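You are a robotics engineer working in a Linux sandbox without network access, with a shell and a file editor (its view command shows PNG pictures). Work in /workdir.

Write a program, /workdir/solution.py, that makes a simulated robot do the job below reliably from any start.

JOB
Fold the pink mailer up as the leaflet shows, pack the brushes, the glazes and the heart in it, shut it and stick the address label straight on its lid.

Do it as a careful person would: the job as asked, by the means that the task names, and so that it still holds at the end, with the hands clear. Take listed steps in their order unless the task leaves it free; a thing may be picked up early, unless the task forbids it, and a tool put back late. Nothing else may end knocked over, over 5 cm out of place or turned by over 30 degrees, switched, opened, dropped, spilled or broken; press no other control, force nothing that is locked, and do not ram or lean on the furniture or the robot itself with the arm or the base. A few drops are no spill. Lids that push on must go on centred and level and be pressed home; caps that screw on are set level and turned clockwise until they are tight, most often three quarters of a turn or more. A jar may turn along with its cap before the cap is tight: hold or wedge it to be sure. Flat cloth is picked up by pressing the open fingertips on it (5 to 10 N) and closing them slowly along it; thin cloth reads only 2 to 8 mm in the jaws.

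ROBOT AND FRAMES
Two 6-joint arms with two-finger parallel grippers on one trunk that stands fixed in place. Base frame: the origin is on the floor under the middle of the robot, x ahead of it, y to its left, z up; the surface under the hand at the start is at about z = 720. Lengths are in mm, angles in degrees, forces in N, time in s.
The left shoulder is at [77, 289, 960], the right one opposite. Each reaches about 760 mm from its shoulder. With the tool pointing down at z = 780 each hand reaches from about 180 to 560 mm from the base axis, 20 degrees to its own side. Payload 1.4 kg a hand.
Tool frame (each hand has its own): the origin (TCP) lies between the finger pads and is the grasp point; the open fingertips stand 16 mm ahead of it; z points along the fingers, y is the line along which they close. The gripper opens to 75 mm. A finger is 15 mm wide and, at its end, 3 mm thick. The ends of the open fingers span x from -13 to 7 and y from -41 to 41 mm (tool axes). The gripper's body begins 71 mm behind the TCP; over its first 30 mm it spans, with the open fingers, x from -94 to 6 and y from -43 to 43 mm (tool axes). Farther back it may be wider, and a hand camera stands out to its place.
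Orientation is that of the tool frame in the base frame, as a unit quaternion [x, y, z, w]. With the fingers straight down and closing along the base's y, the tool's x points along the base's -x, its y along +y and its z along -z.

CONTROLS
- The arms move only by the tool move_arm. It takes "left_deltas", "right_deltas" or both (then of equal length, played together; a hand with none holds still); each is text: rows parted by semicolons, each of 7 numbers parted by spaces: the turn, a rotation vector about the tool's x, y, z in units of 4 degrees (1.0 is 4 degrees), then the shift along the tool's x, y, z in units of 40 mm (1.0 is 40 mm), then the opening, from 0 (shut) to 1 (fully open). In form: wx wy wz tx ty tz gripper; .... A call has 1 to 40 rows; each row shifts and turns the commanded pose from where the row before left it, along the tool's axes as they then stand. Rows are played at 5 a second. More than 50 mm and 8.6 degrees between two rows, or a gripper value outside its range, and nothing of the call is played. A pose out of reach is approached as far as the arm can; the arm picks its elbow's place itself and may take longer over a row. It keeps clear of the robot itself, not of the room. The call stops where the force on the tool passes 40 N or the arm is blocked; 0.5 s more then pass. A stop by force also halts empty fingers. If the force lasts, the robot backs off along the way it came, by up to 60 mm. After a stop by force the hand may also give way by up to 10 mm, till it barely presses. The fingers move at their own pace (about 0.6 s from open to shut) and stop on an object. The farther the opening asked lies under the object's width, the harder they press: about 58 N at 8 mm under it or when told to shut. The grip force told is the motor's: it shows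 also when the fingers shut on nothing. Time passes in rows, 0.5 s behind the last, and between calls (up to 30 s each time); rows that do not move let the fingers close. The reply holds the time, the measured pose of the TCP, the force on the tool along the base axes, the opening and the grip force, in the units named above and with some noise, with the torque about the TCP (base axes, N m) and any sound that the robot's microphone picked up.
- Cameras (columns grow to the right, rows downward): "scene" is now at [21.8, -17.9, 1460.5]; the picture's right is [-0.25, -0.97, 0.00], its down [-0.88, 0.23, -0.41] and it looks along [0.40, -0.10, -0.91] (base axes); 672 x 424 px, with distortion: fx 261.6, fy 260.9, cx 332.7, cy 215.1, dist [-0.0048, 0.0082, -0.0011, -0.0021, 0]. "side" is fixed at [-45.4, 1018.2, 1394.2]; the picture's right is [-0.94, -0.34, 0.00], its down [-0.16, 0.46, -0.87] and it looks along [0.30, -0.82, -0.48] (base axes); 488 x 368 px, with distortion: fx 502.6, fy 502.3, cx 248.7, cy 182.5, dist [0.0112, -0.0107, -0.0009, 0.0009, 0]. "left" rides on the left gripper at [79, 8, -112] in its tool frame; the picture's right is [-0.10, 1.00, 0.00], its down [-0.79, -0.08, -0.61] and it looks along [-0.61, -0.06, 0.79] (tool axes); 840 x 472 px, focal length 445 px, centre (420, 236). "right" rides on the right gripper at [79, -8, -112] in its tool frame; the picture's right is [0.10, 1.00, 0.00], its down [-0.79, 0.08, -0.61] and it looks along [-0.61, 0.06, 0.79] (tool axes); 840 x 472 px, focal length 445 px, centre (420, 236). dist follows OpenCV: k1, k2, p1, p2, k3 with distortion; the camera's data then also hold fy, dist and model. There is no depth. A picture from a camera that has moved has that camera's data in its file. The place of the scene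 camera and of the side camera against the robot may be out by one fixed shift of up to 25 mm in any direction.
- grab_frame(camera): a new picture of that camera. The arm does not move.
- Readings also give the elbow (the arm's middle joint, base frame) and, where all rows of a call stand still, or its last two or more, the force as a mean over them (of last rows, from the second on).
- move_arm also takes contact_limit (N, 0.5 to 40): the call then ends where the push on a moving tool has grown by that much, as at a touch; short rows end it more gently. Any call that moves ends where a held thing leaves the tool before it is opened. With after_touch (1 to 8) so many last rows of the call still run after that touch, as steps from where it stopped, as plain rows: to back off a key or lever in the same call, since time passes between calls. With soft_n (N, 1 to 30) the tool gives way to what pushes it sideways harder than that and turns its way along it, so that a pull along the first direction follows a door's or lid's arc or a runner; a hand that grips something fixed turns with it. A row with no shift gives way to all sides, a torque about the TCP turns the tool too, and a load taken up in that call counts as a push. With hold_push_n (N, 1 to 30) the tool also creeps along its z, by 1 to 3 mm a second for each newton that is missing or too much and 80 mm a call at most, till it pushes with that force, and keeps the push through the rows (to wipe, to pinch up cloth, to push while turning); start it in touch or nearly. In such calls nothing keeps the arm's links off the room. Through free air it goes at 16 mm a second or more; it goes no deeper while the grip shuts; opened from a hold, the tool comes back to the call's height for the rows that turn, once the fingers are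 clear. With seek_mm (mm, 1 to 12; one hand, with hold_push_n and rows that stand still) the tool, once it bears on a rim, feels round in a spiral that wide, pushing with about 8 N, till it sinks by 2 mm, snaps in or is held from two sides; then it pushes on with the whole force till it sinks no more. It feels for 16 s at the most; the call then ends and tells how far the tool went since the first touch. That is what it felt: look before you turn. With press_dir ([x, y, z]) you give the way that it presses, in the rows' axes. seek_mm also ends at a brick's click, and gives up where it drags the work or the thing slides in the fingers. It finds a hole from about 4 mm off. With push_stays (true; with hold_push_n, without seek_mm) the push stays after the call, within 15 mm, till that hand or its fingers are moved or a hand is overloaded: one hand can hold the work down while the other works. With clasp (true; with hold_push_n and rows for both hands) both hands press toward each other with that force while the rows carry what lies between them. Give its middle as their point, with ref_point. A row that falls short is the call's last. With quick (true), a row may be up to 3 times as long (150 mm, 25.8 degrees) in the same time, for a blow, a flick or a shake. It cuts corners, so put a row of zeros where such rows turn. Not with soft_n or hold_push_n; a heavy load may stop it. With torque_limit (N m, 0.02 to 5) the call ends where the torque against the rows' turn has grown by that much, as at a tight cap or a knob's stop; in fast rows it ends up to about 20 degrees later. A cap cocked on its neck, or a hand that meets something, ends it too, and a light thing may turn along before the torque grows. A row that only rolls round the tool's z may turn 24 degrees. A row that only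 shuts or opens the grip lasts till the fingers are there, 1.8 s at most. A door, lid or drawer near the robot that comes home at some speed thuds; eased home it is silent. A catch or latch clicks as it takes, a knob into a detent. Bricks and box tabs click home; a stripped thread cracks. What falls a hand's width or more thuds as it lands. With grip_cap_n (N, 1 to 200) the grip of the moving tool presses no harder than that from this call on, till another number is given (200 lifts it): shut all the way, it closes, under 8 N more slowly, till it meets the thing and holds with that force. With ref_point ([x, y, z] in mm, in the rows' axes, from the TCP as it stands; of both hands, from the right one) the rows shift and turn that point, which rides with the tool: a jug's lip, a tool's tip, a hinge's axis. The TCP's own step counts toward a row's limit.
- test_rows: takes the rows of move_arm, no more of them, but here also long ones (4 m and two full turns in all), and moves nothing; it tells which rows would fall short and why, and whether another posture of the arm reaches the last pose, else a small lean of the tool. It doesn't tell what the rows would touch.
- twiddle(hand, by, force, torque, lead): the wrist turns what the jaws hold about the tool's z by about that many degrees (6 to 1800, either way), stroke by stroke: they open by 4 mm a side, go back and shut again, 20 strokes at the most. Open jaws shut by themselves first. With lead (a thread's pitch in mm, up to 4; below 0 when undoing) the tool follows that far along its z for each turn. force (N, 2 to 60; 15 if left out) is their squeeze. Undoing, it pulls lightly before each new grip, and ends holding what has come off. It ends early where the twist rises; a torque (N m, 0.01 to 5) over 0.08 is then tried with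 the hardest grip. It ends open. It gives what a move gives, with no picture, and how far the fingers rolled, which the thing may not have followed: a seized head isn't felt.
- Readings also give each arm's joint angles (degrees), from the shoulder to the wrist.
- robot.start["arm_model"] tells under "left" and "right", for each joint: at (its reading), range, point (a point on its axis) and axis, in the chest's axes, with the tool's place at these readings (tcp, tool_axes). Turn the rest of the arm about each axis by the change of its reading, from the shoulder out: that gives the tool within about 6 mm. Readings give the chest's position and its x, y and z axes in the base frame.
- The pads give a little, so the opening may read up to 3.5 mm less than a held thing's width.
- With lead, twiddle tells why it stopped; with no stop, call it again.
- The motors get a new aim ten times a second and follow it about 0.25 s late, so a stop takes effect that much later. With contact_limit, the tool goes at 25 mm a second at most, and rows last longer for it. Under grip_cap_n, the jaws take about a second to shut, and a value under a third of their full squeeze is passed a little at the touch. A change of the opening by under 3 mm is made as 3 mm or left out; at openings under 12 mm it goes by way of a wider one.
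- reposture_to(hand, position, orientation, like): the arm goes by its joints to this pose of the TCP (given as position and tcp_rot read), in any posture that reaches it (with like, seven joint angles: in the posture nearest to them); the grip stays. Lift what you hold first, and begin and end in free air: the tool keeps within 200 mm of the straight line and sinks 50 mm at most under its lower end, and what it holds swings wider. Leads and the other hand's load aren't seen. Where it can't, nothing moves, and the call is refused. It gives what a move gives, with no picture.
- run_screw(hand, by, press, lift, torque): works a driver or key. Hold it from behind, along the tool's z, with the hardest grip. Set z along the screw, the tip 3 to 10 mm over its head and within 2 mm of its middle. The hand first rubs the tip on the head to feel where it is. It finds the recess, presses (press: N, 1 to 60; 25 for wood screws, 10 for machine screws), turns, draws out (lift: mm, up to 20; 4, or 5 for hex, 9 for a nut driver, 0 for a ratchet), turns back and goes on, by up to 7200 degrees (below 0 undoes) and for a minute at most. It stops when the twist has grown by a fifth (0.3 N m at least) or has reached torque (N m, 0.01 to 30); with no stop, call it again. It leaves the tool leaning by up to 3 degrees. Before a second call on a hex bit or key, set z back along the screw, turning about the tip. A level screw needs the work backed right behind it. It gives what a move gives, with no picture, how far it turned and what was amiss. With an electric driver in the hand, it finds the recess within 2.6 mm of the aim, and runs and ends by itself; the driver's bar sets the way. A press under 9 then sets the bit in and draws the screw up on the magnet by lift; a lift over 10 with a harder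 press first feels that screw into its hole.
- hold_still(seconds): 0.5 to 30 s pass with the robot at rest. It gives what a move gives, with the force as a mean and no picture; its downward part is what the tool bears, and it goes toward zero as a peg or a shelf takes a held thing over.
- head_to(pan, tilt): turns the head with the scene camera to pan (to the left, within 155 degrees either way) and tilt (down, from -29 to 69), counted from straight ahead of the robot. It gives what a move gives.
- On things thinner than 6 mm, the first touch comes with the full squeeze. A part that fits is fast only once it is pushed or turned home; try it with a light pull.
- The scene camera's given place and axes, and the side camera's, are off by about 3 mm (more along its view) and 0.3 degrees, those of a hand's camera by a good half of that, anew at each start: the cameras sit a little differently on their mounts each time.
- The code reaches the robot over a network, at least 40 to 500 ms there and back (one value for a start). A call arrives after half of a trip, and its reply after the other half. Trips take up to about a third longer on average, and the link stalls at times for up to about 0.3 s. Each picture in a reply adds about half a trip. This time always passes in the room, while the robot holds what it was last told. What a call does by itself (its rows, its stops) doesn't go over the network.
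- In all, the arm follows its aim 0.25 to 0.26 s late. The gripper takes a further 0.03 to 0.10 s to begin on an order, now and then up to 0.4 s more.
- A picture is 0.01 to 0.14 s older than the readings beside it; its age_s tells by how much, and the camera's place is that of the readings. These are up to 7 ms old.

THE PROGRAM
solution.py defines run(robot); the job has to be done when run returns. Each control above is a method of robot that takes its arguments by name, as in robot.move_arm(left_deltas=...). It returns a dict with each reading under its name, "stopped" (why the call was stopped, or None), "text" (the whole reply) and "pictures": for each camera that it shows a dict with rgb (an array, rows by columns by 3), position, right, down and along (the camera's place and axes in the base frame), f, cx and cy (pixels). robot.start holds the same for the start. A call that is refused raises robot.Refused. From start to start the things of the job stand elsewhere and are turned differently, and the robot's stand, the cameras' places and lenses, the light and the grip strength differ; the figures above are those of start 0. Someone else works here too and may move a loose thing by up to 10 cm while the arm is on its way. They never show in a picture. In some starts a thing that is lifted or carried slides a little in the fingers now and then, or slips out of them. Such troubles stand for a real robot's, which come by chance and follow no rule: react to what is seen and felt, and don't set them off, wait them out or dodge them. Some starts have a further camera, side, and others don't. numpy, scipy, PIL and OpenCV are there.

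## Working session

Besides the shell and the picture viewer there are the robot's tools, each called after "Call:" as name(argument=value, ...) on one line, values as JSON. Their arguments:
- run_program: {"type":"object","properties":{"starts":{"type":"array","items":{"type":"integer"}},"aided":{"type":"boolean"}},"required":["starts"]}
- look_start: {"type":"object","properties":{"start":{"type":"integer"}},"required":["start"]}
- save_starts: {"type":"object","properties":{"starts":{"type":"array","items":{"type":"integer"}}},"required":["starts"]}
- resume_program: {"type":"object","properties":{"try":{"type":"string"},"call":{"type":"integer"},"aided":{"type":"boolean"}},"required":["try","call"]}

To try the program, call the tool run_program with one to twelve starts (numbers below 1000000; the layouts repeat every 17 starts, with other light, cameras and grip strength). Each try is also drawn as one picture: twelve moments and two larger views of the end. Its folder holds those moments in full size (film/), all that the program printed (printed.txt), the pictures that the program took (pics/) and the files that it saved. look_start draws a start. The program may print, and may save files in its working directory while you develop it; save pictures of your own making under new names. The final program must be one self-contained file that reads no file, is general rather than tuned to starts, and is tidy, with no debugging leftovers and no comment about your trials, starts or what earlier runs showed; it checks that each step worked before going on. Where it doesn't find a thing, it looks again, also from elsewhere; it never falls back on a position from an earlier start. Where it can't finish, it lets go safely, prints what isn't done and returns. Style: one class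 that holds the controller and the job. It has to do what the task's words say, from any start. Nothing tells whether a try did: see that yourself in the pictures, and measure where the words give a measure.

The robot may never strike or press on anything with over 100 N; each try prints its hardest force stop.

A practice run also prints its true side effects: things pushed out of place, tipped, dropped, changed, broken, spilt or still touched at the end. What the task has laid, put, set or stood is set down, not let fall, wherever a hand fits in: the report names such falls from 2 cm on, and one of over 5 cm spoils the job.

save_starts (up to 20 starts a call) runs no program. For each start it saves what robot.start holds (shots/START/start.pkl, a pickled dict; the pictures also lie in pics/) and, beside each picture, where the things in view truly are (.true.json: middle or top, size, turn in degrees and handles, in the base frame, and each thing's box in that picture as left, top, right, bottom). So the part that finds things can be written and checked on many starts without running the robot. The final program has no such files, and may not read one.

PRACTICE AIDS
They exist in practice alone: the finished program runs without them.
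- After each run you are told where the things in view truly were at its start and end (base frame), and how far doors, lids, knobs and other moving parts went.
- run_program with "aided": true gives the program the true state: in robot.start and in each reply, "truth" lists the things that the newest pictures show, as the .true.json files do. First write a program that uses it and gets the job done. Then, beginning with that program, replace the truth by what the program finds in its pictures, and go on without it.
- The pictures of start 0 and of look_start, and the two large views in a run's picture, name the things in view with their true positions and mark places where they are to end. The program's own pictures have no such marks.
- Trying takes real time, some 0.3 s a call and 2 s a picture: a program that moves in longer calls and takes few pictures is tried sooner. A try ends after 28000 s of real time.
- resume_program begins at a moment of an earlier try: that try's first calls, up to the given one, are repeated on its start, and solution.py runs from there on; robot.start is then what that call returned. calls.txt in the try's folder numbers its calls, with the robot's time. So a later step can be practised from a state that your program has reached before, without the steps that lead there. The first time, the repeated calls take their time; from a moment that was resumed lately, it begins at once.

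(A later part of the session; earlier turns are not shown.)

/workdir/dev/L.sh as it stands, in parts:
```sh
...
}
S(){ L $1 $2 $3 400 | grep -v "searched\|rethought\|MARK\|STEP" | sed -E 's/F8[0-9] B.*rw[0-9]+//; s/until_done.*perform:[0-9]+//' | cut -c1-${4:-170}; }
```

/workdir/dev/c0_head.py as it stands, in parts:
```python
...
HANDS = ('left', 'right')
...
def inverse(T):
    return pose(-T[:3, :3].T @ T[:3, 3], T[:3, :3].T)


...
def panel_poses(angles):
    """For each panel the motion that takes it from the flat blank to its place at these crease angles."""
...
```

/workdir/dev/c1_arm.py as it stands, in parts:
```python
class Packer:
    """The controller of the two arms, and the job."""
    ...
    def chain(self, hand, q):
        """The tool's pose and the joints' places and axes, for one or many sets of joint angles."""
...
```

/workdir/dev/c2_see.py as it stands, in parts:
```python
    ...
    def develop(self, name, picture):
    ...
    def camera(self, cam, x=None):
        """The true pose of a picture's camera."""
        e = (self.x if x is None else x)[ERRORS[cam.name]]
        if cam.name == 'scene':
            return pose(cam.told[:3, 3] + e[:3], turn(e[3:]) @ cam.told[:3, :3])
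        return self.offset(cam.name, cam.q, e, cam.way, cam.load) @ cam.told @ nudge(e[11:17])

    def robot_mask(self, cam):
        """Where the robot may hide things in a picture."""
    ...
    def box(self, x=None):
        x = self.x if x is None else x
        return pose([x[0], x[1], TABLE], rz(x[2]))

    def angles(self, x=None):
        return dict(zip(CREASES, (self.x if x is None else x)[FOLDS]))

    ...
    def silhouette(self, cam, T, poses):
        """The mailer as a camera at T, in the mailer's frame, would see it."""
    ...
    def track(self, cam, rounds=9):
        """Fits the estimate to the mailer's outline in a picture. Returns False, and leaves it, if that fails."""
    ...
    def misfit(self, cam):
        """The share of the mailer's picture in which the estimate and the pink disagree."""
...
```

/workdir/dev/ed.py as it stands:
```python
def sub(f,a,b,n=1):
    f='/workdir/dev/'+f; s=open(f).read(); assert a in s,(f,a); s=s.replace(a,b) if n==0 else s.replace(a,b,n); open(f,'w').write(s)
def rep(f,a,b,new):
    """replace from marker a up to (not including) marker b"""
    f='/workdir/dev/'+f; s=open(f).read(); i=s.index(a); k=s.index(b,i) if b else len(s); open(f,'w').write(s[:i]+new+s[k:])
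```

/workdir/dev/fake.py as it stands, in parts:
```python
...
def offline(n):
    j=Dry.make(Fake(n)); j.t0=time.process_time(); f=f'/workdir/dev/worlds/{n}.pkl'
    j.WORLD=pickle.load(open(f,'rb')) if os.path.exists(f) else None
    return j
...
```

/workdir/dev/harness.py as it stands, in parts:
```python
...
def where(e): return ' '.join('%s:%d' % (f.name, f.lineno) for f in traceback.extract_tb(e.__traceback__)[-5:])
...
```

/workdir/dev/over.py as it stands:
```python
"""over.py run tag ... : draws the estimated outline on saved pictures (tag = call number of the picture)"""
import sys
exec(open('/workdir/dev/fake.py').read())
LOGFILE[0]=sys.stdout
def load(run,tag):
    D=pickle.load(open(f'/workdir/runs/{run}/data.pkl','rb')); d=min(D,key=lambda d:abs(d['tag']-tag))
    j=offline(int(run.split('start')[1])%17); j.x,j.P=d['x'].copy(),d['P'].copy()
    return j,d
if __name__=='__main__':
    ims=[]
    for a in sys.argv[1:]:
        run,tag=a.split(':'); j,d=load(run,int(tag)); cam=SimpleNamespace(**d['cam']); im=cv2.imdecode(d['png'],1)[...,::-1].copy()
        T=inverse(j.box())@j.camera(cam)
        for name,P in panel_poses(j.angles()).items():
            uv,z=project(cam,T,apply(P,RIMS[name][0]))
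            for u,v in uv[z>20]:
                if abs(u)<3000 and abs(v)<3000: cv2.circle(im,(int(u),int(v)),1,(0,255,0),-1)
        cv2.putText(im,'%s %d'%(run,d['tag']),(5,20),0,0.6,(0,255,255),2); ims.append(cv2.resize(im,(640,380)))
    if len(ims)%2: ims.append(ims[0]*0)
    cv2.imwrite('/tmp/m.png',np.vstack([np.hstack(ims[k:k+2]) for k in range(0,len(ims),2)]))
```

```bash
cd /workdir; head -14 runs/083_start66/log.txt | cut -c1-120; python3 - <<'E'
import pickle
print([(d['tag'],d['cam']['name']) for d in pickle.load(open('/workdir/runs/083_start66/data.pkl','rb'))])
E
python3 dev/over.py 083_start66:11 083_start66:30 083_start66:38 083_start66:55; cat dev/c2_see.py | sed -n '1,175p'
```

```text
  searched 0.9347739815711975 [395.  45. -66.]
  track scene 380 0.96 moved [-9.9 -2.4  0.3]
#4 t4 watched | box[378, 41, 721] y-65 t0 | off [ 7.1  1.6 -0.7]  
  track left 185 0.84 moved [-6.4 -1.7 -0. ]
  track left 168 0.51 moved [-1.4 -0.5  0. ]
  track left 186 0.04 moved [ 0.1  0.  -0. ]
  track scene 381 0.97 moved [ 0.1  0.1 -0. ]
#14 t29 watched | box[378, 41, 721] y-65 t0 | off [-0.5 -0.5 -0.7]  
  track left 137 0.56 moved [ 0.9 -1.2  0. ]
  track right 204 1.00 moved [-2.1  0.1  0. ]
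  track right 190 1.00 moved [-0.2  1.3 -0.1]
  track right 192 0.98 moved [ 0.3 -0.1  0. ]
  track right 167 1.00 moved [-0.   0.2  0. ]
  track scene 380 0.97 moved [-0.2  0.1  0. ]
[(3, 'scene'), (4, 'scene'), (6, 'left'), (8, 'left'), (10, 'left'), (14, 'scene'), (16, 'left'), (19, 'right'), (21, 'right'), (23, 'right'), (25, 'right'), (28, 'scene'), (30, 'left'), (36, 'scene'), (38, 'left'), (55, 'left'), (61, 'scene'), (63, 'left'), (69, 'scene'), (71, 'left'), (77, 'scene'), (79, 'left'), (85, 'scene'), (87, 'left'), (93, 'scene'), (94, 'scene')]
    # ------------------------------------------------------------ pictures

    def shot(self, name):
        """A new picture, with its camera's data and the measures of colour that are used."""
        reply = self.robot.grab_frame(camera=name)
        self.clicks += reply.get('text', '').count('click')
        return self.develop(name, reply['pictures'][name])

    def develop(self, name, picture):
        R = Rotation.from_matrix(np.array([picture[k] for k in ('right', 'down', 'along')]).T).as_matrix()
        rgb = cv2.GaussianBlur(picture['rgb'].astype(np.float32), (0, 0), 0.8)
        light = rgb.mean(-1)
        cam = SimpleNamespace(
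            name=name, told=pose(picture['position'], R), fx=picture['f'], fy=picture.get('fy', picture['f']),
            cx=picture['cx'], cy=picture['cy'], dist=picture.get('dist'), raw=picture['rgb'], rgb=rgb,
            light=light, pink=(rgb[..., 0] + rgb[..., 2] - 2 * rgb[..., 1]) / (light + 8))
        if name in HANDS:
            arm = self.arms[name]
            cam.q, cam.way, cam.load = arm.q, arm.way, self.load(name, arm.q)
        cam.hidden = self.robot_mask(cam)
        return cam

    def camera(self, cam, x=None):
        """The true pose of a picture's camera."""
        e = (self.x if x is None else x)[ERRORS[cam.name]]
        if cam.name == 'scene':
            return pose(cam.told[:3, 3] + e[:3], turn(e[3:]) @ cam.told[:3, :3])
        return self.offset(cam.name, cam.q, e, cam.way, cam.load) @ cam.told @ nudge(e[11:17])

    def robot_mask(self, cam):
        """Where the robot may hide things in a picture."""
        T, mask = self.camera(cam), np.zeros(cam.light.shape, np.uint8)
        solids = [[(x, y, z) for x in (-100, 158) for y in (-480, 480) for z in (830, 900)]]
        for hand, arm in self.arms.items():
            for side in (-1, 1):
                solids.append(apply(self.tool(hand), [(x, side * (arm.opening / 2 + y), z) for z, back, thick in FINGER
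                                                      for x in (back - 2, 9) for y in (-2, thick + 2)]))
            solids.append(apply(self.tool(hand), [(x, y, z) for x in (-95, 9) for y in (-50, 50) for z in (-50, -90)]))
            if hand != cam.name:
                p = self.chain(hand, arm.q)[1]
                solids.append(apply(self.tool(hand), [(x, y, z) for x in (0, 98) for y in (-22, 22) for z in (-104, -140)]))
                for centre in np.concatenate([np.linspace(p[a], p[b], 12) for a, b in ((0, 2), (2, 3), (3, 4))]):
                    uv, depth = project(cam, T, centre)
                    if depth > 60 and np.abs(uv).max() < 3000:
                        cv2.circle(mask, (int(uv[0]), int(uv[1])), int(cam.fx * 62 / depth), 1, -1)
        for corners in solids:
            uv, depth = project(cam, T, np.array(corners, float))
            if (depth > 15).sum() > 3:
                cv2.fillConvexPoly(mask, cv2.convexHull(np.int32(np.clip(uv[depth > 15], -9999, 9999))), 1)
        return mask.astype(np.float32)

    # ------------------------------------------------------------ following the mailer

    def box(self, x=None):
        x = self.x if x is None else x
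        return pose([x[0], x[1], TABLE], rz(x[2]))

    def angles(self, x=None):
        return dict(zip(CREASES, (self.x if x is None else x)[FOLDS]))

    def assume(self, index, value, spread):
        """Replaces one entry of the estimate."""
        self.x[index] = value
        self.P[index, :] = self.P[:, index] = 0
        self.P[index, index] = spread ** 2

    def expect(self, angles, spread):
        for name, angle in angles.items():
            self.assume(FOLDS.start + CREASES.index(name), angle, spread)

    def bent(self, name, peak):
        """A crease that has been bent this far keeps a good part of it, even if the step is broken off."""
        self.expect({name: max(self.angles()[name], 0.6 * peak - 3)}, 6)

    def loosen(self, shift, swing):
        """Allows for the mailer having slid."""
        self.P[BOX, BOX] += np.diag([shift, shift, swing]) ** 2.0

    def silhouette(self, cam, T, poses):
        """The mailer as a camera at T, in the mailer's frame, would see it."""
        mask = np.zeros(cam.light.shape, np.uint8)
        for name, panel in PANELS.items():
            for z in (0.0, CARD):
                uv, depth = project(cam, T, apply(poses[name], [(*p, z) for p in panel[3]]))
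                if depth.min() > 10:
                    cv2.fillPoly(mask, [np.round(uv * 8).astype(np.int32)], 1, shift=3)
        return mask.astype(np.float32)

    def outline(self, cam, T, poses):
        """Points of the mailer's outline in a picture: panel, place in the blank, pixel and normal."""
        mask, found = self.silhouette(cam, T, poses), []
        for k, name in enumerate(PANELS):
            points, normals = RIMS[name]
            eye = apply(inverse(poses[name]), T[:3, 3])
            points = points + [0, 0, CARD / 2 * np.sign(eye[2] - CARD / 2)]
            uv, depth = project(cam, T, apply(poses[name], points))
            along = project(cam, T, apply(poses[name], points + np.cross(normals, [0, 0, 1])))[0] - uv
            out = project(cam, T, apply(poses[name], points + normals))[0] - uv
            n = np.c_[along[:, 1], -along[:, 0]] / (np.linalg.norm(along, axis=1)[:, None] + 1e-9)
            n *= np.sign((n * out).sum(1))[:, None]
            gap = (2 + 3.5 * cam.fx / np.maximum(depth, 30))[:, None]
            keep = ((depth > 30) & (sample(mask, uv + n * gap, 1) < 0.1) & (sample(mask, uv + n * 2 * gap, 1) < 0.1)
                    & (sample(mask, uv - n * 3, 0) > 0.9) & (sample(cam.hidden, uv, 1) < 0.1))
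            found.append((np.full(keep.sum(), k), points[keep], uv[keep], n[keep]))
        return [np.concatenate(part) for part in zip(*found)]

    @staticmethod
    def pink_edges(cam, uv, n, reach):
        """Along each normal the nearest step from pink to something that is neither pink nor the robot."""
        widest = np.ceil(reach.max())
        t = np.arange(-widest - 3, widest + 3.1, 0.5)
        line = uv[:, None] + n[:, None] * t[None, :, None]
        pink, light = sample(cam.pink, line), sample(cam.light, line)
        inner, outer, t = pink[:, :-12], pink[:, 12:], t[6:-6]
        step = (pink * light)[:, 4:-8] - (pink * light)[:, 8:-4]
        good = ((inner > 0.15) & (inner - outer > 0.2) & (outer < 0.12) & (light[:, 12:] > 0.55 * light[:, :-12])
                & (np.abs(t) <= reach[:, None]))
        score = np.where(good, step * (1 - 0.4 * np.abs(t) / reach[:, None]), 0)
        best = np.nan_to_num(score).argmax(1)
        return score[np.arange(len(best)), best] > 4, uv + n * t[best][:, None]

    def track(self, cam, rounds=9):
        """Fits the estimate to the mailer's outline in a picture. Returns False, and leaves it, if that fails."""
        start, prior = np.r_[self.x, np.zeros(6)], np.diag(np.r_[np.zeros(STATES), SHOT_SPREAD] ** 2)
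        prior[:STATES, :STATES] = self.P
        x, known = start.copy(), np.linalg.inv(prior)
        for turn_no in range(rounds):
            uv, n, J = self.outline_slopes(cam, x)
            if len(uv) < 12:
                return True
            doubt = np.sqrt(np.einsum('ij,jk,ik->i', J, prior, J))
            reach = np.clip(2.5 * doubt * 0.62 ** turn_no, 3, 70)
            found, seen = self.pink_edges(cam, uv, n, reach)
            miss = ((seen - uv) * n).sum(1)
            weight = found / (1 + (miss / (0.35 * reach)) ** 2) / np.maximum(1.5, 0.3 * reach) ** 2
            P = np.linalg.inv(known + J.T @ (J * weight[:, None]))
            x += P @ (known @ (start - x) + J.T @ (weight * miss))
        agree = (found & (np.abs(miss) < 2)).mean()
        self.tracked(cam, len(uv), agree, x[:STATES])
        if agree < 0.3:
            return len(uv) < 40
        self.x, self.P = x[:STATES], P[:STATES, :STATES]
        for hand, arm in self.arms.items():
            arm.goal = self.offset(hand, arm.aim) @ self.chain(hand, arm.aim)[0]
        return True

    def outline_slopes(self, cam, x):
        """The outline at an estimate, and how far it moves along its normals with each entry."""
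        def view(x):
            return inverse(self.box(x)) @ self.camera(cam, x) @ nudge(x[STATES:])

        T, poses = view(x), panel_poses(self.angles(x))
        panel, points, uv, n = self.outline(cam, T, poses)
        frames = np.array(list(poses.values()))[panel]
        places = np.einsum('nij,nj->ni', frames[:, :3, :3], points) + frames[:, :3, 3]
        J = np.zeros((len(uv), len(x)))
        for i in np.r_[BOX, ERRORS[cam.name], STATES:len(x)]:
            other = x.copy()
            other[i] += 0.01
            J[:, i] = ((project(cam, view(other), places)[0] - uv) * n).sum(1) / 0.01
        for k, name in enumerate(PANELS):
            while PANELS[name][0] and (panel == k).any():
                parent, point, axis, _ = PANELS[name]
                axis, arm = poses[parent][:3, :3] @ [*axis, 0], places[panel == k] - apply(poses[parent], [*point, 1])
                moved = project(cam, T, places[panel == k] + np.radians(0.1) * np.cross(axis, arm))[0]
                J[panel == k, FOLDS.start + CREASES.index(name)] = ((moved - uv[panel == k]) * n[panel == k]).sum(1) * 10
                name = parent
        return uv, n, J

    def top_view(self, cam, image, frame, half, scale, height=0.0):
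        """A picture redrawn as seen from above, on a plane of a frame; `scale` is mm a pixel."""
        X, Y = np.meshgrid(np.arange(-half[0], half[0] + 0.1, scale), np.arange(-half[1], half[1] + 0.1, scale))
        uv, depth = project(cam, self.camera(cam), apply(frame, np.stack([X, Y, np.full_like(X, height)], -1)))
        uv[depth < 20] = -99
        uv = np.clip(uv, -99, 9999).astype(np.float32)
```

View /tmp/m.png

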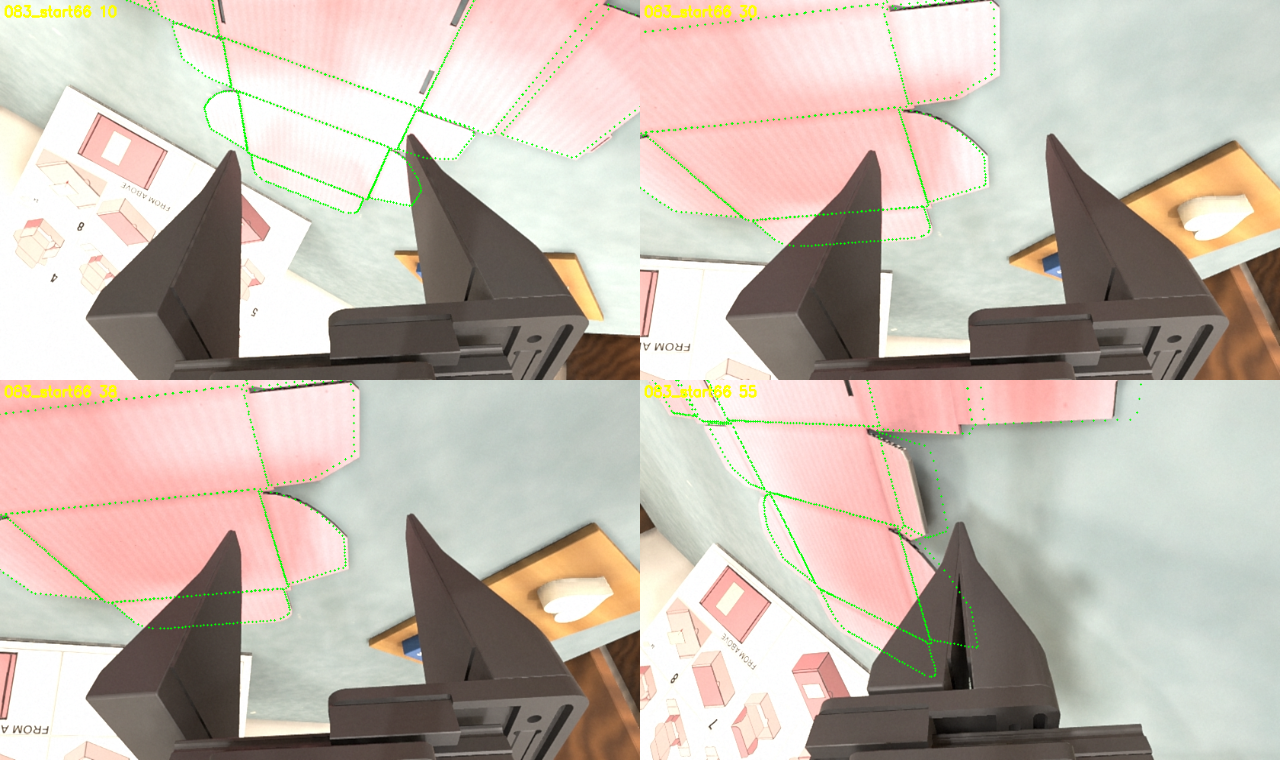

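```bash
cd /workdir; sed -n '175,372p' dev/c2_see.py; grep -n "\.pink\|\.light\|\.rgb" dev/c[3-9]*.py | cut -c1-170
```

```text
        uv = np.clip(uv, -99, 9999).astype(np.float32)
        return cv2.remap(image, uv[..., 0], uv[..., 1], cv2.INTER_LINEAR)

    @staticmethod
    def votes(cam):
        """1 where a picture shows pink, -1 where it clearly shows something else, 0 where that is open."""
        return np.float32(np.where(cam.pink > 0.17, 1.0, np.where(cam.light > 60, -1.0, 0.0)) * (1 - cam.hidden))

    def misfit(self, cam):
        """The share of the mailer's picture in which the estimate and the pink disagree."""
        T, votes = inverse(self.box()) @ self.camera(cam), self.votes(cam)
        shape = self.silhouette(cam, T, panel_poses(self.angles()))
        size = np.ones((1 + 2 * int(6 * cam.fx / np.linalg.norm(T[:3, 3])),) * 2)
        patches = cv2.connectedComponents(cv2.morphologyEx(np.uint8(votes > 0), cv2.MORPH_OPEN, size))[1]
        joined = np.isin(patches, np.setdiff1d(patches[shape > 0], 0))
        stray, missing = (joined & (cv2.dilate(shape, size) == 0)).sum(), ((votes < 0) & (cv2.erode(shape, size) > 0)).sum()
        return (stray + missing * (0.4 if self.stowed else 1)) / max(shape.sum(), 1)

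    def search_mailer(self, cam, swing):
        """Seeks the mailer, folded as it is, over the whole table and within a swing of its turn."""
        frame, half, scale = pose([400, 0, TABLE]), (620, 780), 5.0
        view, poses = self.top_view(cam, self.votes(cam), frame, half, scale), panel_poses(self.angles())
        eye, best = self.camera(cam)[:3, 3] - self.box()[:3, 3], (-1.0, None)
        for yaw in self.x[2] + np.arange(-swing, swing + 1, 3):
            shape = np.zeros((141, 141), np.uint8)
            for name, panel in PANELS.items():
                p = apply(pose(R=rz(yaw)) @ poses[name], [(*corner, 0) for corner in panel[3]])
                corners = (p + (p - eye) * p[:, 2:] / (eye[2] - p[:, 2:]))[:, :2] / scale + 70
                cv2.fillPoly(shape, [np.round(corners * 8).astype(np.int32)], 1, shift=3)
            shape = np.float32(2.0 * shape - cv2.dilate(shape, np.ones((9, 9))))
            _, score, _, (u, v) = cv2.minMaxLoc(cv2.matchTemplate(view, shape / np.abs(shape).sum(), cv2.TM_CCORR))
            best = max(best, (score, [400 - half[0] + (u + 70) * scale, -half[1] + (v + 70) * scale, wrap(yaw)]))
        self.note('searched', best[0], best[1])
        for i, spread in enumerate((12, 12, 3)):
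            self.assume(i, best[1][i], spread)
        return best[0] > 0.3

    def gauge(self, cam, name):
        """Corrects a crease's angle if another one fits the pink in a picture better. Returns whether it did."""
        T, votes, folds = inverse(self.box()) @ self.camera(cam), self.votes(cam), self.angles()
        angles = np.arange(*SPANS.get(name.split()[-1], (0, 111)), 4.0)
        fit = np.array([(votes * self.silhouette(cam, T, panel_poses({**folds, name: a}))).sum() for a in angles])
        panel = 2500 * (cam.fx / np.linalg.norm(T[:3, 3])) ** 2
        likely = angles[fit >= fit.max() - 15 - 0.2 * min(np.ptp(fit), panel)]
        self.note('gauge', name, 'expected %.0f' % folds[name], 'likely', likely[[0, -1]], 'range %.0f' % np.ptp(fit))
        wrong = np.abs(likely - folds[name]).min() > 4
        if wrong:
            self.expect({name: angles[fit.argmax()]}, 6)
        return wrong

    # ------------------------------------------------------------ finding the other things

    @staticmethod
    def paint(look, yaw, scale, slant, ground):
        """A thing as it is redrawn from above, and the area to compare. `slant` is where its sides show."""
        size = int(np.linalg.norm(look[0], axis=1).max() / scale) + 1
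        image, area = np.full((2 * size + 1, 2 * size + 1, 3), ground, np.uint8), np.zeros((2 * size + 1,) * 2, np.uint8)

        def fill(canvas, outline, colour, shift=0.0):
            corners = (outline @ rz(yaw)[:2, :2].T + shift) / scale + size
            cv2.fillPoly(canvas, [np.round(corners * 16).astype(np.int32)], colour, cv2.LINE_8, 4)

        fill(area, look[0], 1)
        for outline, colour, height in look[1:]:
            for depth in np.arange(0, height, scale):
                fill(image, outline, np.multiply(colour, 0.6 if sum(colour) > 200 else 0.8).tolist(), slant * depth)
        for outline, colour, _ in look[1:]:
            fill(image, outline, colour)
        return cv2.GaussianBlur(image.astype(np.float32), (0, 0), 0.8), area.astype(np.float32)

    def screens(self, name):
        """The outlines of what may hide one of the goods or be taken for it: the panels, and the goods packed before it."""
        for panel, T in panel_poses(self.angles()).items():
            yield apply(self.box() @ T, [(*corner, 0) for corner in PANELS[panel][3]])
        for other in list(GOODS)[:list(GOODS).index(name)]:
            if other in self.stowed:
                yield apply(self.place_of(other), [(*corner, 0) for corner in oblong(GOODS[other].length, GOODS[other].width)])

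    def match(self, cam, name, frame, reach, yaws, scale, ground):
        """The best likeness of a thing whose top lies in the plane of a frame, and its pose there."""
        eye = apply(inverse(frame), self.camera(cam)[:3, 3])
        half = (np.linalg.norm(LOOKS[name][0], axis=1).max() // scale + 1 + np.ceil(np.divide(reach, scale))) * scale
        seen = np.float32(self.top_view(cam, 1 - cam.hidden, frame, half, scale) > 0.99)
        for p in self.screens(name) if name in GOODS else ():
            p = apply(inverse(frame), p)
            if p[:, 2].max() > -8:
                high = np.clip(p[:, 2:], 0, 0.9 * eye[2])
                corners = (p + (p - eye) * high / (eye[2] - high))[:, :2]
                cv2.fillPoly(seen, [np.round((corners + half) / scale).astype(np.int32)], 0)

        def shades(rgb):
            """The box of brushes is glossy, so only its hue counts."""
            return 128 * (rgb + 8) / (rgb.mean(-1, keepdims=True) + 8) if name == 'brushes' else rgb

        def sums(image, template):
            return cv2.matchTemplate(image, template, cv2.TM_CCORR).astype(float)

        view = (shades(self.top_view(cam, cam.rgb, frame, half, scale)) - 128) * seen[..., None]
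        channels, squares, best = cv2.split(view), (view ** 2).sum(-1), (-1.0, frame)
        for yaw in yaws:
            image, area = self.paint(LOOKS[name], yaw, scale, eye[:2] / eye[2], ground)
            image = (shades(image) - shades(image)[area > 0].mean(0)) * area[..., None]
            count = np.maximum(sums(seen, area), 1)
            view_sum = np.array([sums(channel, area) for channel in channels])
            image_sum = np.array([sums(seen, channel) for channel in cv2.split(image)])
            both = sums(view, image) - (view_sum * image_sum).sum(0) / count
            view_spread = sums(squares, area) - (view_sum ** 2).sum(0) / count
            image_spread = sums(seen, (image ** 2).sum(-1)) - (image_sum ** 2).sum(0) / count
            whole = (image ** 2).sum()
            score = both / np.sqrt(np.maximum(view_spread, 0.15 * whole) * np.maximum(image_spread, 0.7 * whole))
            v, u = np.unravel_index(score.argmax(), score.shape)
            if score[v, u] > best[0]:
                shift = (np.array([u, v]) - (np.array(score.shape[::-1]) - 1) / 2) * scale
                best = (score[v, u], frame @ pose([*shift, 0], rz(yaw)))
        return best

    def locate(self, cam, name, frame, reach, swing, ground):
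        """Seeks a thing within a reach and a swing of a frame, coarsely and then finely."""
        fine = np.linalg.norm(self.camera(cam)[:3, 3] - frame[:3, 3]) / cam.fx * 0.7
        coarse = max(np.ptp(LOOKS[name][0], axis=0).min() / 24, 1.4 * fine)
        frame = self.match(cam, name, frame, np.multiply(reach, (1, 1)), np.arange(-swing, swing + 1, 6), coarse, ground)[1]
        frame = self.match(cam, name, frame, (2 * coarse,) * 2, np.arange(-6, 6.1, 2), (coarse * fine) ** 0.5, ground)[1]
        return self.match(cam, name, frame, (coarse,) * 2, np.arange(-1.5, 1.6, 0.5), fine, ground)

    def keep(self, name, T):
        """Notes where the top of a thing is, and the room that it takes up."""
        self.places[name] = T
        self.stowed.pop(name, None)
        if name in GOODS and self.over_tray(T[:3, 3]):
            self.stowed[name] = inverse(self.box()) @ T
            self.things.pop(name, None)
        elif name in GOODS:
            self.things[name] = block(T, GOODS[name].length, GOODS[name].width, -GOODS[name].height, 0)
        elif name == 'leaflet':
            self.things[name] = prism(T @ pose(R=rx(-25)), oblong(440, 300, 150), -200, 310)
        else:
            self.things[name] = prism(T, *{'board': (oblong(174, 244), -BOARD, 0), 'label': (oblong(56, 82), -4, 3),
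                                           'feeder': (oblong(124, 122, 45), -FEEDER, 0)}[name])

    def find_things(self, cam):
        """Finds the furnishings, the board, the goods and the feeder in a picture of the whole table."""
        view = self.top_view(cam, cam.rgb * (1 - cam.hidden[..., None]), pose([550, 0, TABLE]), (350, 900), 5.0)
        x, y, light = np.arange(200, 901, 5), np.arange(-900, 901, 5), view.mean(-1)
        green = (view[..., 1] - view[..., 0]) / (light + 8)
        middle, far = np.abs(y) < 450, x > 450
        green -= np.percentile(green[np.outer(middle, far & (x < 700)) & (light > 60)], 75)
        table, wood = (green > -0.09) & (light > 60), (green < -0.19) & (view[..., 2] < 0.9 * view[..., 1])
        off = (table[middle].sum(0) < 0.15 * wood[middle].sum(0)) & (x < 450)
        self.edge = x[off].max(initial=0) + 5
        bare = table[:, far].sum(1) < 0.1 * (light[:, far] > 0).sum(1)
        for hand, s in SIDE.items():
            side = np.abs(y[bare & (-s * y > 400)]).min(initial=900) + 30
            self.things[hand + ' furniture'] = block(pose([800, -s * (side + 300), 0]), 800, 600, 0, 900 if s < 0 else 2000)
        for name, centre, top, reach, swing, ground in (
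                ('leaflet', (720, 0), 0, (300, 250), 42, GREEN), ('feeder', (420, -420), FEEDER, 280, 66, GREEN),
                ('glazes', (450, 330), BOARD + GOODS['glazes'].height, 330, 180, WOOD)):
            score, T = self.locate(cam, name, pose([*centre, TABLE + top], rz(-90)), reach, swing, ground)
            self.note('found', name, '%.2f' % score, T[:3, 3])
            if score < 0.5:
                return False
            self.keep(name, T)
        self.keep('label', self.places['feeder'])
        board = pose([0, 0, -GOODS['glazes'].height]) @ self.places['glazes']
        self.keep('board', self.locate(cam, 'board', board, 60, 18, GREEN)[1])
        for name, y in (('brushes', 75), ('heart', -75)):
            self.keep(name, board @ pose([0, y, GOODS[name].height], rz(-90 * (name == 'heart'))))
            self.seek(cam, name, 60, 180)
        return True

    def place_of(self, name):
        """The pose of a thing's top, as it was last seen; what lies in the tray goes along with it."""
        return self.box() @ self.stowed[name] if name in self.stowed else self.places[name]

    def over_tray(self, point):
        return (np.abs(apply(inverse(self.box()), point)[:2]) < (98, 62)).all()

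    def ground(self, point):
        """The height over the table, and the colour, of what lies under a point."""
        if self.over_tray(point):
            return CARD, SHADED_PINK
        return (BOARD, WOOD) if distance(self.things['board'], np.array([*point[:2], TABLE + 1])) < 0 else (0, GREEN)

    def seek(self, cam, name, reach, swing, centre=None):
        """Looks in a picture for one of the goods, within a reach of a centre or of where it was. Returns whether it is there."""
        last, found = self.place_of(name), [(0.0, None)]
        centre = last[:3, 3] if centre is None else centre
        for height, colour in {self.ground(centre)} if reach < 100 else {(CARD, SHADED_PINK), (BOARD, WOOD), (0, GREEN)}:
            frame = pose([*centre[:2], TABLE + height + GOODS[name].height], last[:3, :3])
            score, T = self.locate(cam, name, frame, reach, swing, colour)
            found.append((score - 0.15 * (self.ground(T[:3, 3])[0] != height) - (T[0, 3] < self.edge - 10), T))
        score, T = max(found, key=lambda entry: entry[0])
        self.note('seek', cam.name, name, '%.2f' % score, T is not None and difference(T, last)[[0, 1, 5]])
        if score < (0.45 if reach < 50 else 0.55):
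            return False
        self.keep(name, T)
        return True
```

Call:
save_starts(starts=[200,201,202,203,204,205,206,207,208,209,210,211,212,213,214,215,216,217,218,219])

```text
shots/200: start.pkl, pics/000_scene.true.json, pics/000_right.true.json, pics/000_left.true.json, pics/000_side.true.json
shots/201: start.pkl, pics/000_scene.true.json, pics/000_right.true.json, pics/000_left.true.json, pics/000_side.true.json
shots/202: start.pkl, pics/000_scene.true.json, pics/000_right.true.json, pics/000_left.true.json, pics/000_side.true.json
shots/203: start.pkl, pics/000_scene.true.json, pics/000_right.true.json, pics/000_left.true.json, pics/000_side.true.json
shots/204: start.pkl, pics/000_scene.true.json, pics/000_right.true.json, pics/000_left.true.json, pics/000_side.true.json
shots/205: start.pkl, pics/000_scene.true.json, pics/000_right.true.json, pics/000_left.true.json, pics/000_side.true.json
shots/206: start.pkl, pics/000_scene.true.json, pics/000_right.true.json, pics/000_left.true.json, pics/000_side.true.json
shots/207: start.pkl, pics/000_scene.true.json, pics/000_right.true.json, pics/000_left.true.json, pics/000_side.true.json
shots/208: start.pkl, pics/000_scene.true.json, pics/000_right.true.json, pics/000_left.true.json, pics/000_side.true.json
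shots/209: start.pkl, pics/000_scene.true.json, pics/000_right.true.json, pics/000_left.true.json, pics/000_side.true.json
shots/210: start.pkl, pics/000_scene.true.json, pics/000_right.true.json, pics/000_left.true.json, pics/000_side.true.json
shots/211: start.pkl, pics/000_scene.true.json, pics/000_right.true.json, pics/000_left.true.json, pics/000_side.true.json
shots/212: start.pkl, pics/000_scene.true.json, pics/000_right.true.json, pics/000_left.true.json, pics/000_side.true.json
shots/213: start.pkl, pics/000_scene.true.json, pics/000_right.true.json, pics/000_left.true.json, pics/000_side.true.json
shots/214: start.pkl, pics/000_scene.true.json, pics/000_right.true.json, pics/000_left.true.json, pics/000_side.true.json
shots/215: start.pkl, pics/000_scene.true.json, pics/000_right.true.json, pics/000_left.true.json, pics/000_side.true.json
shots/216: start.pkl, pics/000_scene.true.json, pics/000_right.true.json, pics/000_left.true.json, pics/000_side.true.json
shots/217: start.pkl, pics/000_scene.true.json, pics/000_right.true.json, pics/000_left.true.json, pics/000_side.true.json
shots/218: start.pkl, pics/000_scene.true.json, pics/000_right.true.json, pics/000_left.true.json, pics/000_side.true.json
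shots/219: start.pkl, pics/000_scene.true.json, pics/000_right.true.json, pics/000_left.true.json, pics/000_side.true.json
```

```bash
cd /workdir; cat > /tmp/t6.py <<'E'
import glob,cv2,numpy as np
rows=[]
seen=set()
for d in sorted(glob.glob('/workdir/shots/*/pics'))+sorted(glob.glob('/workdir/runs/0[78]*/pics')):
    n=d.split('/')[-2].split('start')[-1]
    if n in seen: continue
    for c in ('left','right','scene'):
        im=cv2.imread(f'{d}/000_{c}.png')
        if im is None: continue
        seen.add(n); rows.append((c,im.mean(),(im[...,2]>=250).mean(),n,f'{d}/000_{c}.png'))
print(len(seen))
hand=sorted([r for r in rows if r[0]!='scene'],key=lambda r:r[1]); sc=sorted([r for r in rows if r[0]=='scene'],key=lambda r:r[1])
print([(int(r[1]),r[3]+r[0][0],round(r[2],2)) for r in hand[:5]+hand[-10:]]); print([(int(r[1]),r[3],round(r[2],2)) for r in sc[:4]+sc[-5:]])
pick=hand[:4]+hand[-8:]+sc[:2]+sc[-2:]
ims=[]
for r in pick:
    im=cv2.resize(cv2.imread(r[4]),(420,236)); cv2.putText(im,r[3]+r[0],(5,20),0,0.6,(0,255,255),2); ims.append(im)
cv2.imwrite('/tmp/m.png',np.vstack([np.hstack(ims[k:k+4]) for k in range(0,16,4)]))
E
python3 /tmp/t6.py
```

```text
74
[(80, '212l', np.float64(0.0)), (84, '29l', np.float64(0.0)), (84, '34l', np.float64(0.0)), (86, '202l', np.float64(0.0)), (87, '71r', np.float64(0.0)), (124, '38r', np.float64(0.0)), (125, '40l', np.float64(0.0)), (126, '39r', np.float64(0.05)), (127, '42l', np.float64(0.05)), (133, '0l', np.float64(0.01)), (137, '64l', np.float64(0.11)), (137, '10r', np.float64(0.1)), (138, '210r', np.float64(0.01)), (152, '36r', np.float64(0.19)), (158, '66l', np.float64(0.15))]
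[(87, '213', np.float64(0.0)), (90, '42', np.float64(0.0)), (93, '7', np.float64(0.0)), (93, '9', np.float64(0.0)), (121, '3', np.float64(0.04)), (122, '218', np.float64(0.02)), (122, '0', np.float64(0.0)), (129, '205', np.float64(0.04)), (133, '68', np.float64(0.09))][ WARN:0@1.453] global loadsave.cpp:275 findDecoder imread_('/workdir/runs/070_start25/pics/000_left.png'): can't open/read file: check file path/integrity
[ WARN:0@1.453] global loadsave.cpp:275 findDecoder imread_('/workdir/runs/070_start25/pics/000_right.png'): can't open/read file: check file path/integrity
[ WARN:0@1.453] global loadsave.cpp:275 findDecoder imread_('/workdir/runs/070_start25/pics/000_scene.png'): can't open/read file: check file path/integrity
```

View /tmp/m.png

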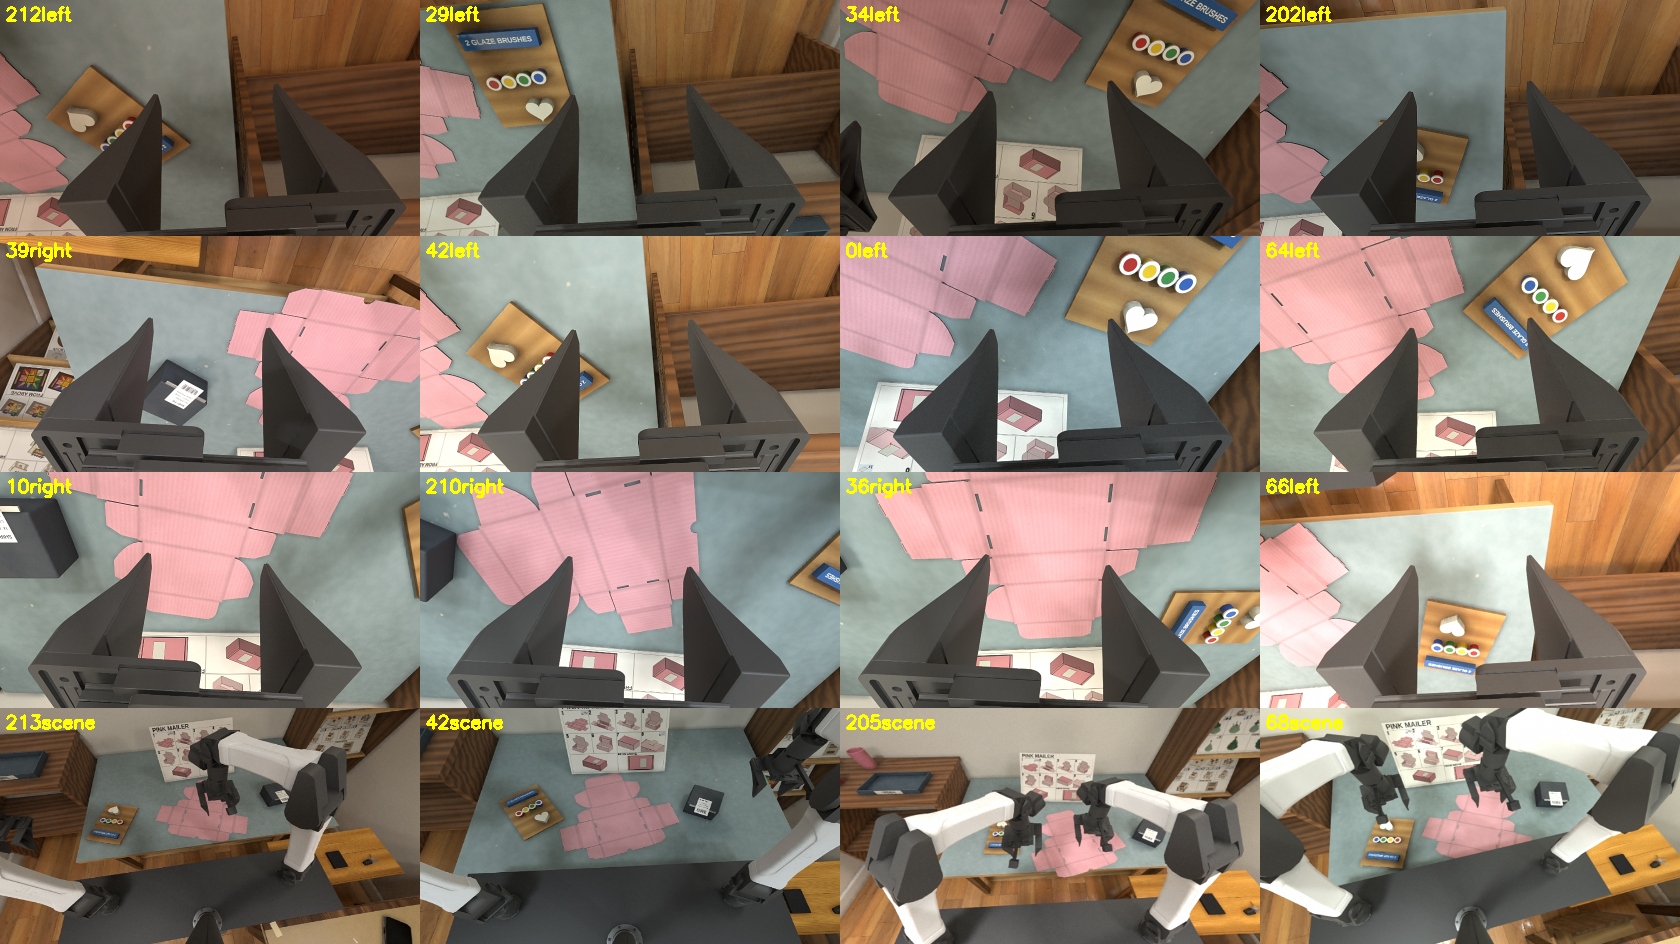

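```bash
cd /workdir/dev; cat > /tmp/ed1.py <<'E'
from ed import *
sub('c2_see.py','''        cam.hidden = self.robot_mask(cam)
        return cam
''','''        cam.hidden = self.robot_mask(cam)
        self.allow_for_glare(cam)
        return cam

    def allow_for_glare(self, cam):
        """In an over-exposed picture the mailer turns white: there, what is burnt out counts as pink."""
        T, burnt = inverse(self.box()) @ self.camera(cam), cam.rgb[..., 0] > 250
        shape = self.silhouette(cam, T, panel_poses(self.angles())) * (1 - cam.hidden)
        if burnt[shape > 0].sum() > 0.3 * shape.sum():
            near = cv2.dilate(shape, np.ones((61, 61))) > 0
            cam.pink = np.where(burnt, np.maximum(cam.pink, np.where(near, 0.3, 0.14)), cam.pink)
''')
E
PYTHONPATH=. python3 /tmp/ed1.py; cd ..; cat dev/pdata.py | head -30; cat > /tmp/t7.py <<'E'
exec(open('/workdir/dev/over.py').read().split("if __name__")[0])
def redo(j,d):
    cam=SimpleNamespace(**d['cam']); raw=cv2.imdecode(d['png'],1); j.x,j.P=d['x'].copy(),d['P'].copy()
    for h in HANDS:
        a=j.arms[h]; a.q=d['q'][h]; a.opening=d['o'][h]; a.read=j.chain(h,a.q)[0]; a.aim=a.q
    if cam.name in HANDS: j.arms[cam.name].way=cam.way
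    R=cam.told[:3,:3]
    return Packer.develop(j,cam.name,dict(right=R[:,0],down=R[:,1],along=R[:,2],position=cam.told[:3,3],rgb=raw,f=cam.fx,fy=cam.fy,cx=cam.cx,cy=cam.cy,dist=cam.dist))
if __name__=='__main__':
  for run,most in (('083_start66',64),('077_start36',120),('083_start64',120)):
    D=pickle.load(open(f'/workdir/runs/{run}/data.pkl','rb')); j=offline(int(run[-2:])%17); out=[]
    j.tracked=lambda cam,n,agree,x: out.append('%.2f'%agree)
    for d in D:
        if d['cam']['name']==('right' if '36' in run else 'left') and d['tag']<most:
            j.allow_for_glare=lambda cam:None; Packer.track(j,redo(j,d)); del j.allow_for_glare; cam=redo(j,d); Packer.track(j,cam); out.append('m%.3f |'%Packer.misfit(j,cam))
    print(run,*out)
E
python3 /tmp/t7.py
```

```text
exec(open('/workdir/dev/fake.py').read())
_J={}
def load(run):
    """pictures of a run, with a controller that holds the estimate of that moment"""
    n=int(run.split('start')[-1]); out=[]
    for d in pickle.load(open(f'/workdir/runs/{run}/data.pkl','rb')):
        j=Packer(Fake(n%17)); j.x=d['x'].copy(); j.P=d['P'].copy()
        for h in HANDS: j.arms[h].q=d['q'][h]; j.arms[h].read=j.chain(h,d['q'][h])[0]; j.arms[h].opening=d.get('o',{}).get(h,75)
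        c=SimpleNamespace(**d['cam'])
        if 'png' in d: c.raw=cv2.imdecode(d['png'],1); j.places=d['places']
        pic=dict(rgb=c.raw,position=c.told[:3,3],right=c.told[:3,0],down=c.told[:3,1],along=c.told[:3,2],f=c.fx,fy=c.fy,cx=c.cx,cy=c.cy,dist=c.dist)
        cam=j.develop(c.name,pic)
        if c.name in HANDS: cam.way=c.way
        out.append(SimpleNamespace(j=j,cam=cam,tag=d['tag'],truth=d['truth'],d=d))
    return out
def sheet(tiles,cols,path='/tmp/m.png',w=None):
    if w: tiles=[cv2.resize(t,(w,int(t.shape[0]*w/t.shape[1])),interpolation=cv2.INTER_AREA) for t in tiles]
    H=max(t.shape[0] for t in tiles); W=max(t.shape[1] for t in tiles)
    tiles=[np.pad(t if t.ndim==3 else np.dstack([t]*3),((0,H-t.shape[0]),(0,W-t.shape[1]),(0,0))) for t in tiles]
    tiles+=[tiles[0]*0]*(-len(tiles)%cols)
    cv2.imwrite(path,np.vstack([np.hstack(tiles[i:i+cols]) for i in range(0,len(tiles),cols)]).clip(0,255).astype(np.uint8)[...,::-1])
def mine(e,name,z=None):
    m=e.truth['pink mailer']; t=e.truth[name]
    G=e.j.box()@inverse(pose([*m['centre'][:2],720],rz(m['yaw'])))
    return G@pose([*t['centre'][:2],t['foot_top_z'][1] if z is None else z],rz(t['yaw']-90*(name=='heart')))
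np.set_printoptions(precision=1,suppress=True)
083_start66 0.84 1.00 m0.001 | 0.51 0.85 m0.003 | 0.04 0.98 m0.011 | 0.56 1.00 m0.002 | 0.22 1.00 m0.005 | 0.55 0.99 m0.005 | 0.15 0.96 m0.003 | 0.06 0.64 m0.008 |
077_start36 1.00 1.00 m0.002 | 1.00 1.00 m0.003 | 0.98 0.98 m0.000 | 1.00 1.00 m0.002 | 1.00 1.00 m0.001 | 0.95 0.96 m0.000 | 0.97 0.97 m0.000 | 0.99 0.99 m0.004 |
083_start64 1.00 1.00 m0.001 | 0.99 0.99 m0.004 | 0.99 0.99 m0.003 | 1.00 1.00 m0.001 | 0.98 0.98 m0.000 | 0.93 0.97 m0.001 |
```

```bash
cd /workdir; awk '/MARK packed_glazes/,/MARK packed_heart/' runs/083_start72/log.txt | cut -c1-210 | sed -E 's/F8[0-9] B.*rw[0-9]+//'; python3 - <<'E'
import pickle
print([(d['tag'],d['cam']['name']) for d in pickle.load(open('/workdir/runs/083_start72/data.pkl','rb')) if 610<d['tag']<680])
E
```

```text
MARK packed_glazes call 637 time 1549 cpu 105
  rehearsed lid left [417.  -34.  -91.8] 1.88 False
  TROUBLE heart there is no room for the left hand reach_for:2122 next_carry:2116 fetch_plan:2107 carry_plan:2079 choose:1062
  track scene 540 0.86 moved [-4.1  3.5  0.2]
#643 t1563 watched | box[419, -33, 721] y-92 t0  | off [-6.1  2.4  0.4] li+6 rt+4 bru [-0.5 43.  11. ] y-179 t0; gla [-0.6 16.  12
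#643 t1563 STEP heart | box[419, -33, 721] y-92 t0  | off [-6.1  2.4  0.4] li+6 rt+4 bru [-0.5 43.  11. ] y-179 t0; gla [-0.6 16. 
  track scene 539 0.86 moved [-0.1  0.2 -0.2]
#644 t1563 watched | box[419, -33, 721] y-92 t0  | off [-6.2  2.6  0.2] li+6 rt+4 bru [-0.5 43.  11. ] y-179 t0; gla [-0.6 16.  12
  seek scene heart 0.55 [ 1.3  8.9 90.5]
  seek left heart 0.54 [  -8.9    7.7 -133. ]
  seek left heart 0.72 [ 206.  -390.4 -166.5]
MARK packed_heart call 648 time 1577 cpu 113
[(614, 'left'), (625, 'left'), (627, 'left'), (637, 'left'), (643, 'scene'), (644, 'scene'), (646, 'left'), (648, 'left'), (651, 'left')]
```

```bash
cd /workdir; python3 dev/over.py 083_start72:644 083_start72:646 083_start72:648 083_start72:637; grep -n "^GOODS" -A8 dev/c0_head.py; grep -n "^LOOKS" -B3 -A22 dev/c0_head.py | cut -c1-190
```

```text
278:GOODS = {
279-    'brushes': SimpleNamespace(length=130, width=28, height=16, handle=0, yaw=0, row=10, end=43.5, line=26),
280-    'glazes': SimpleNamespace(length=112, width=26, height=18, handle=0, yaw=0, row=1, end=16.5, line=1),
281-    'heart': SimpleNamespace(length=49, width=54, height=17, handle=-10, yaw=90, row=-26, end=-18, line=-53),
282-}
283-OVERVIEW = (270, 310, 380)          # from how far a hand's camera sees the whole tray
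284-LABEL = pose([22, 2, 65.5])         # the label's place on the lid
285-NIP = np.array([0, -27.0, 0])       # where the fingertips pinch the label
286-VIEW = pose([30, 0, -70])           # from a grip back to where the hand's camera sees the whole thing between the fingers
311-    }
312-
313-
314:LOOKS = make_looks()
315-BOARD, FEEDER = 10.0, 75.0      # heights of the goods' board and of the label's feeder
316-
317-
318-# ---------------------------------------------------------------- what is estimated
319-# One Gaussian estimate holds the mailer's place and creases and the errors of the cameras and arms.
320-
321-BOX = slice(0, 3)
322-FOLDS = slice(3, 3 + len(CREASES))
323-ERRORS = {'scene': slice(FOLDS.stop, FOLDS.stop + 6),
324-          'left': slice(FOLDS.stop + 6, FOLDS.stop + 26),
325-          'right': slice(FOLDS.stop + 26, FOLDS.stop + 46)}
326-STATES = ERRORS['right'].stop
327-SCENE_SPREAD = [12, 12, 15, 0.3, 0.3, 0.3]
328-# An arm's errors: six joint offsets, shift and tilt of its base, the camera's mount, sag of the wrist.
329-ARM_SPREAD = [0.7, 0.8, 0.6, 3, 2.5, 3, 9, 4, 2, 0.5, 0.6, 1.5, 1.5, 2.5, 0.2, 0.2, 0.2, 0.02, 0.2, 0.4]
330-SHOT_SPREAD = [0.4, 0.4, 0.4, 0.08, 0.08, 0.08]     # what differs from one picture to the next
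331-
```

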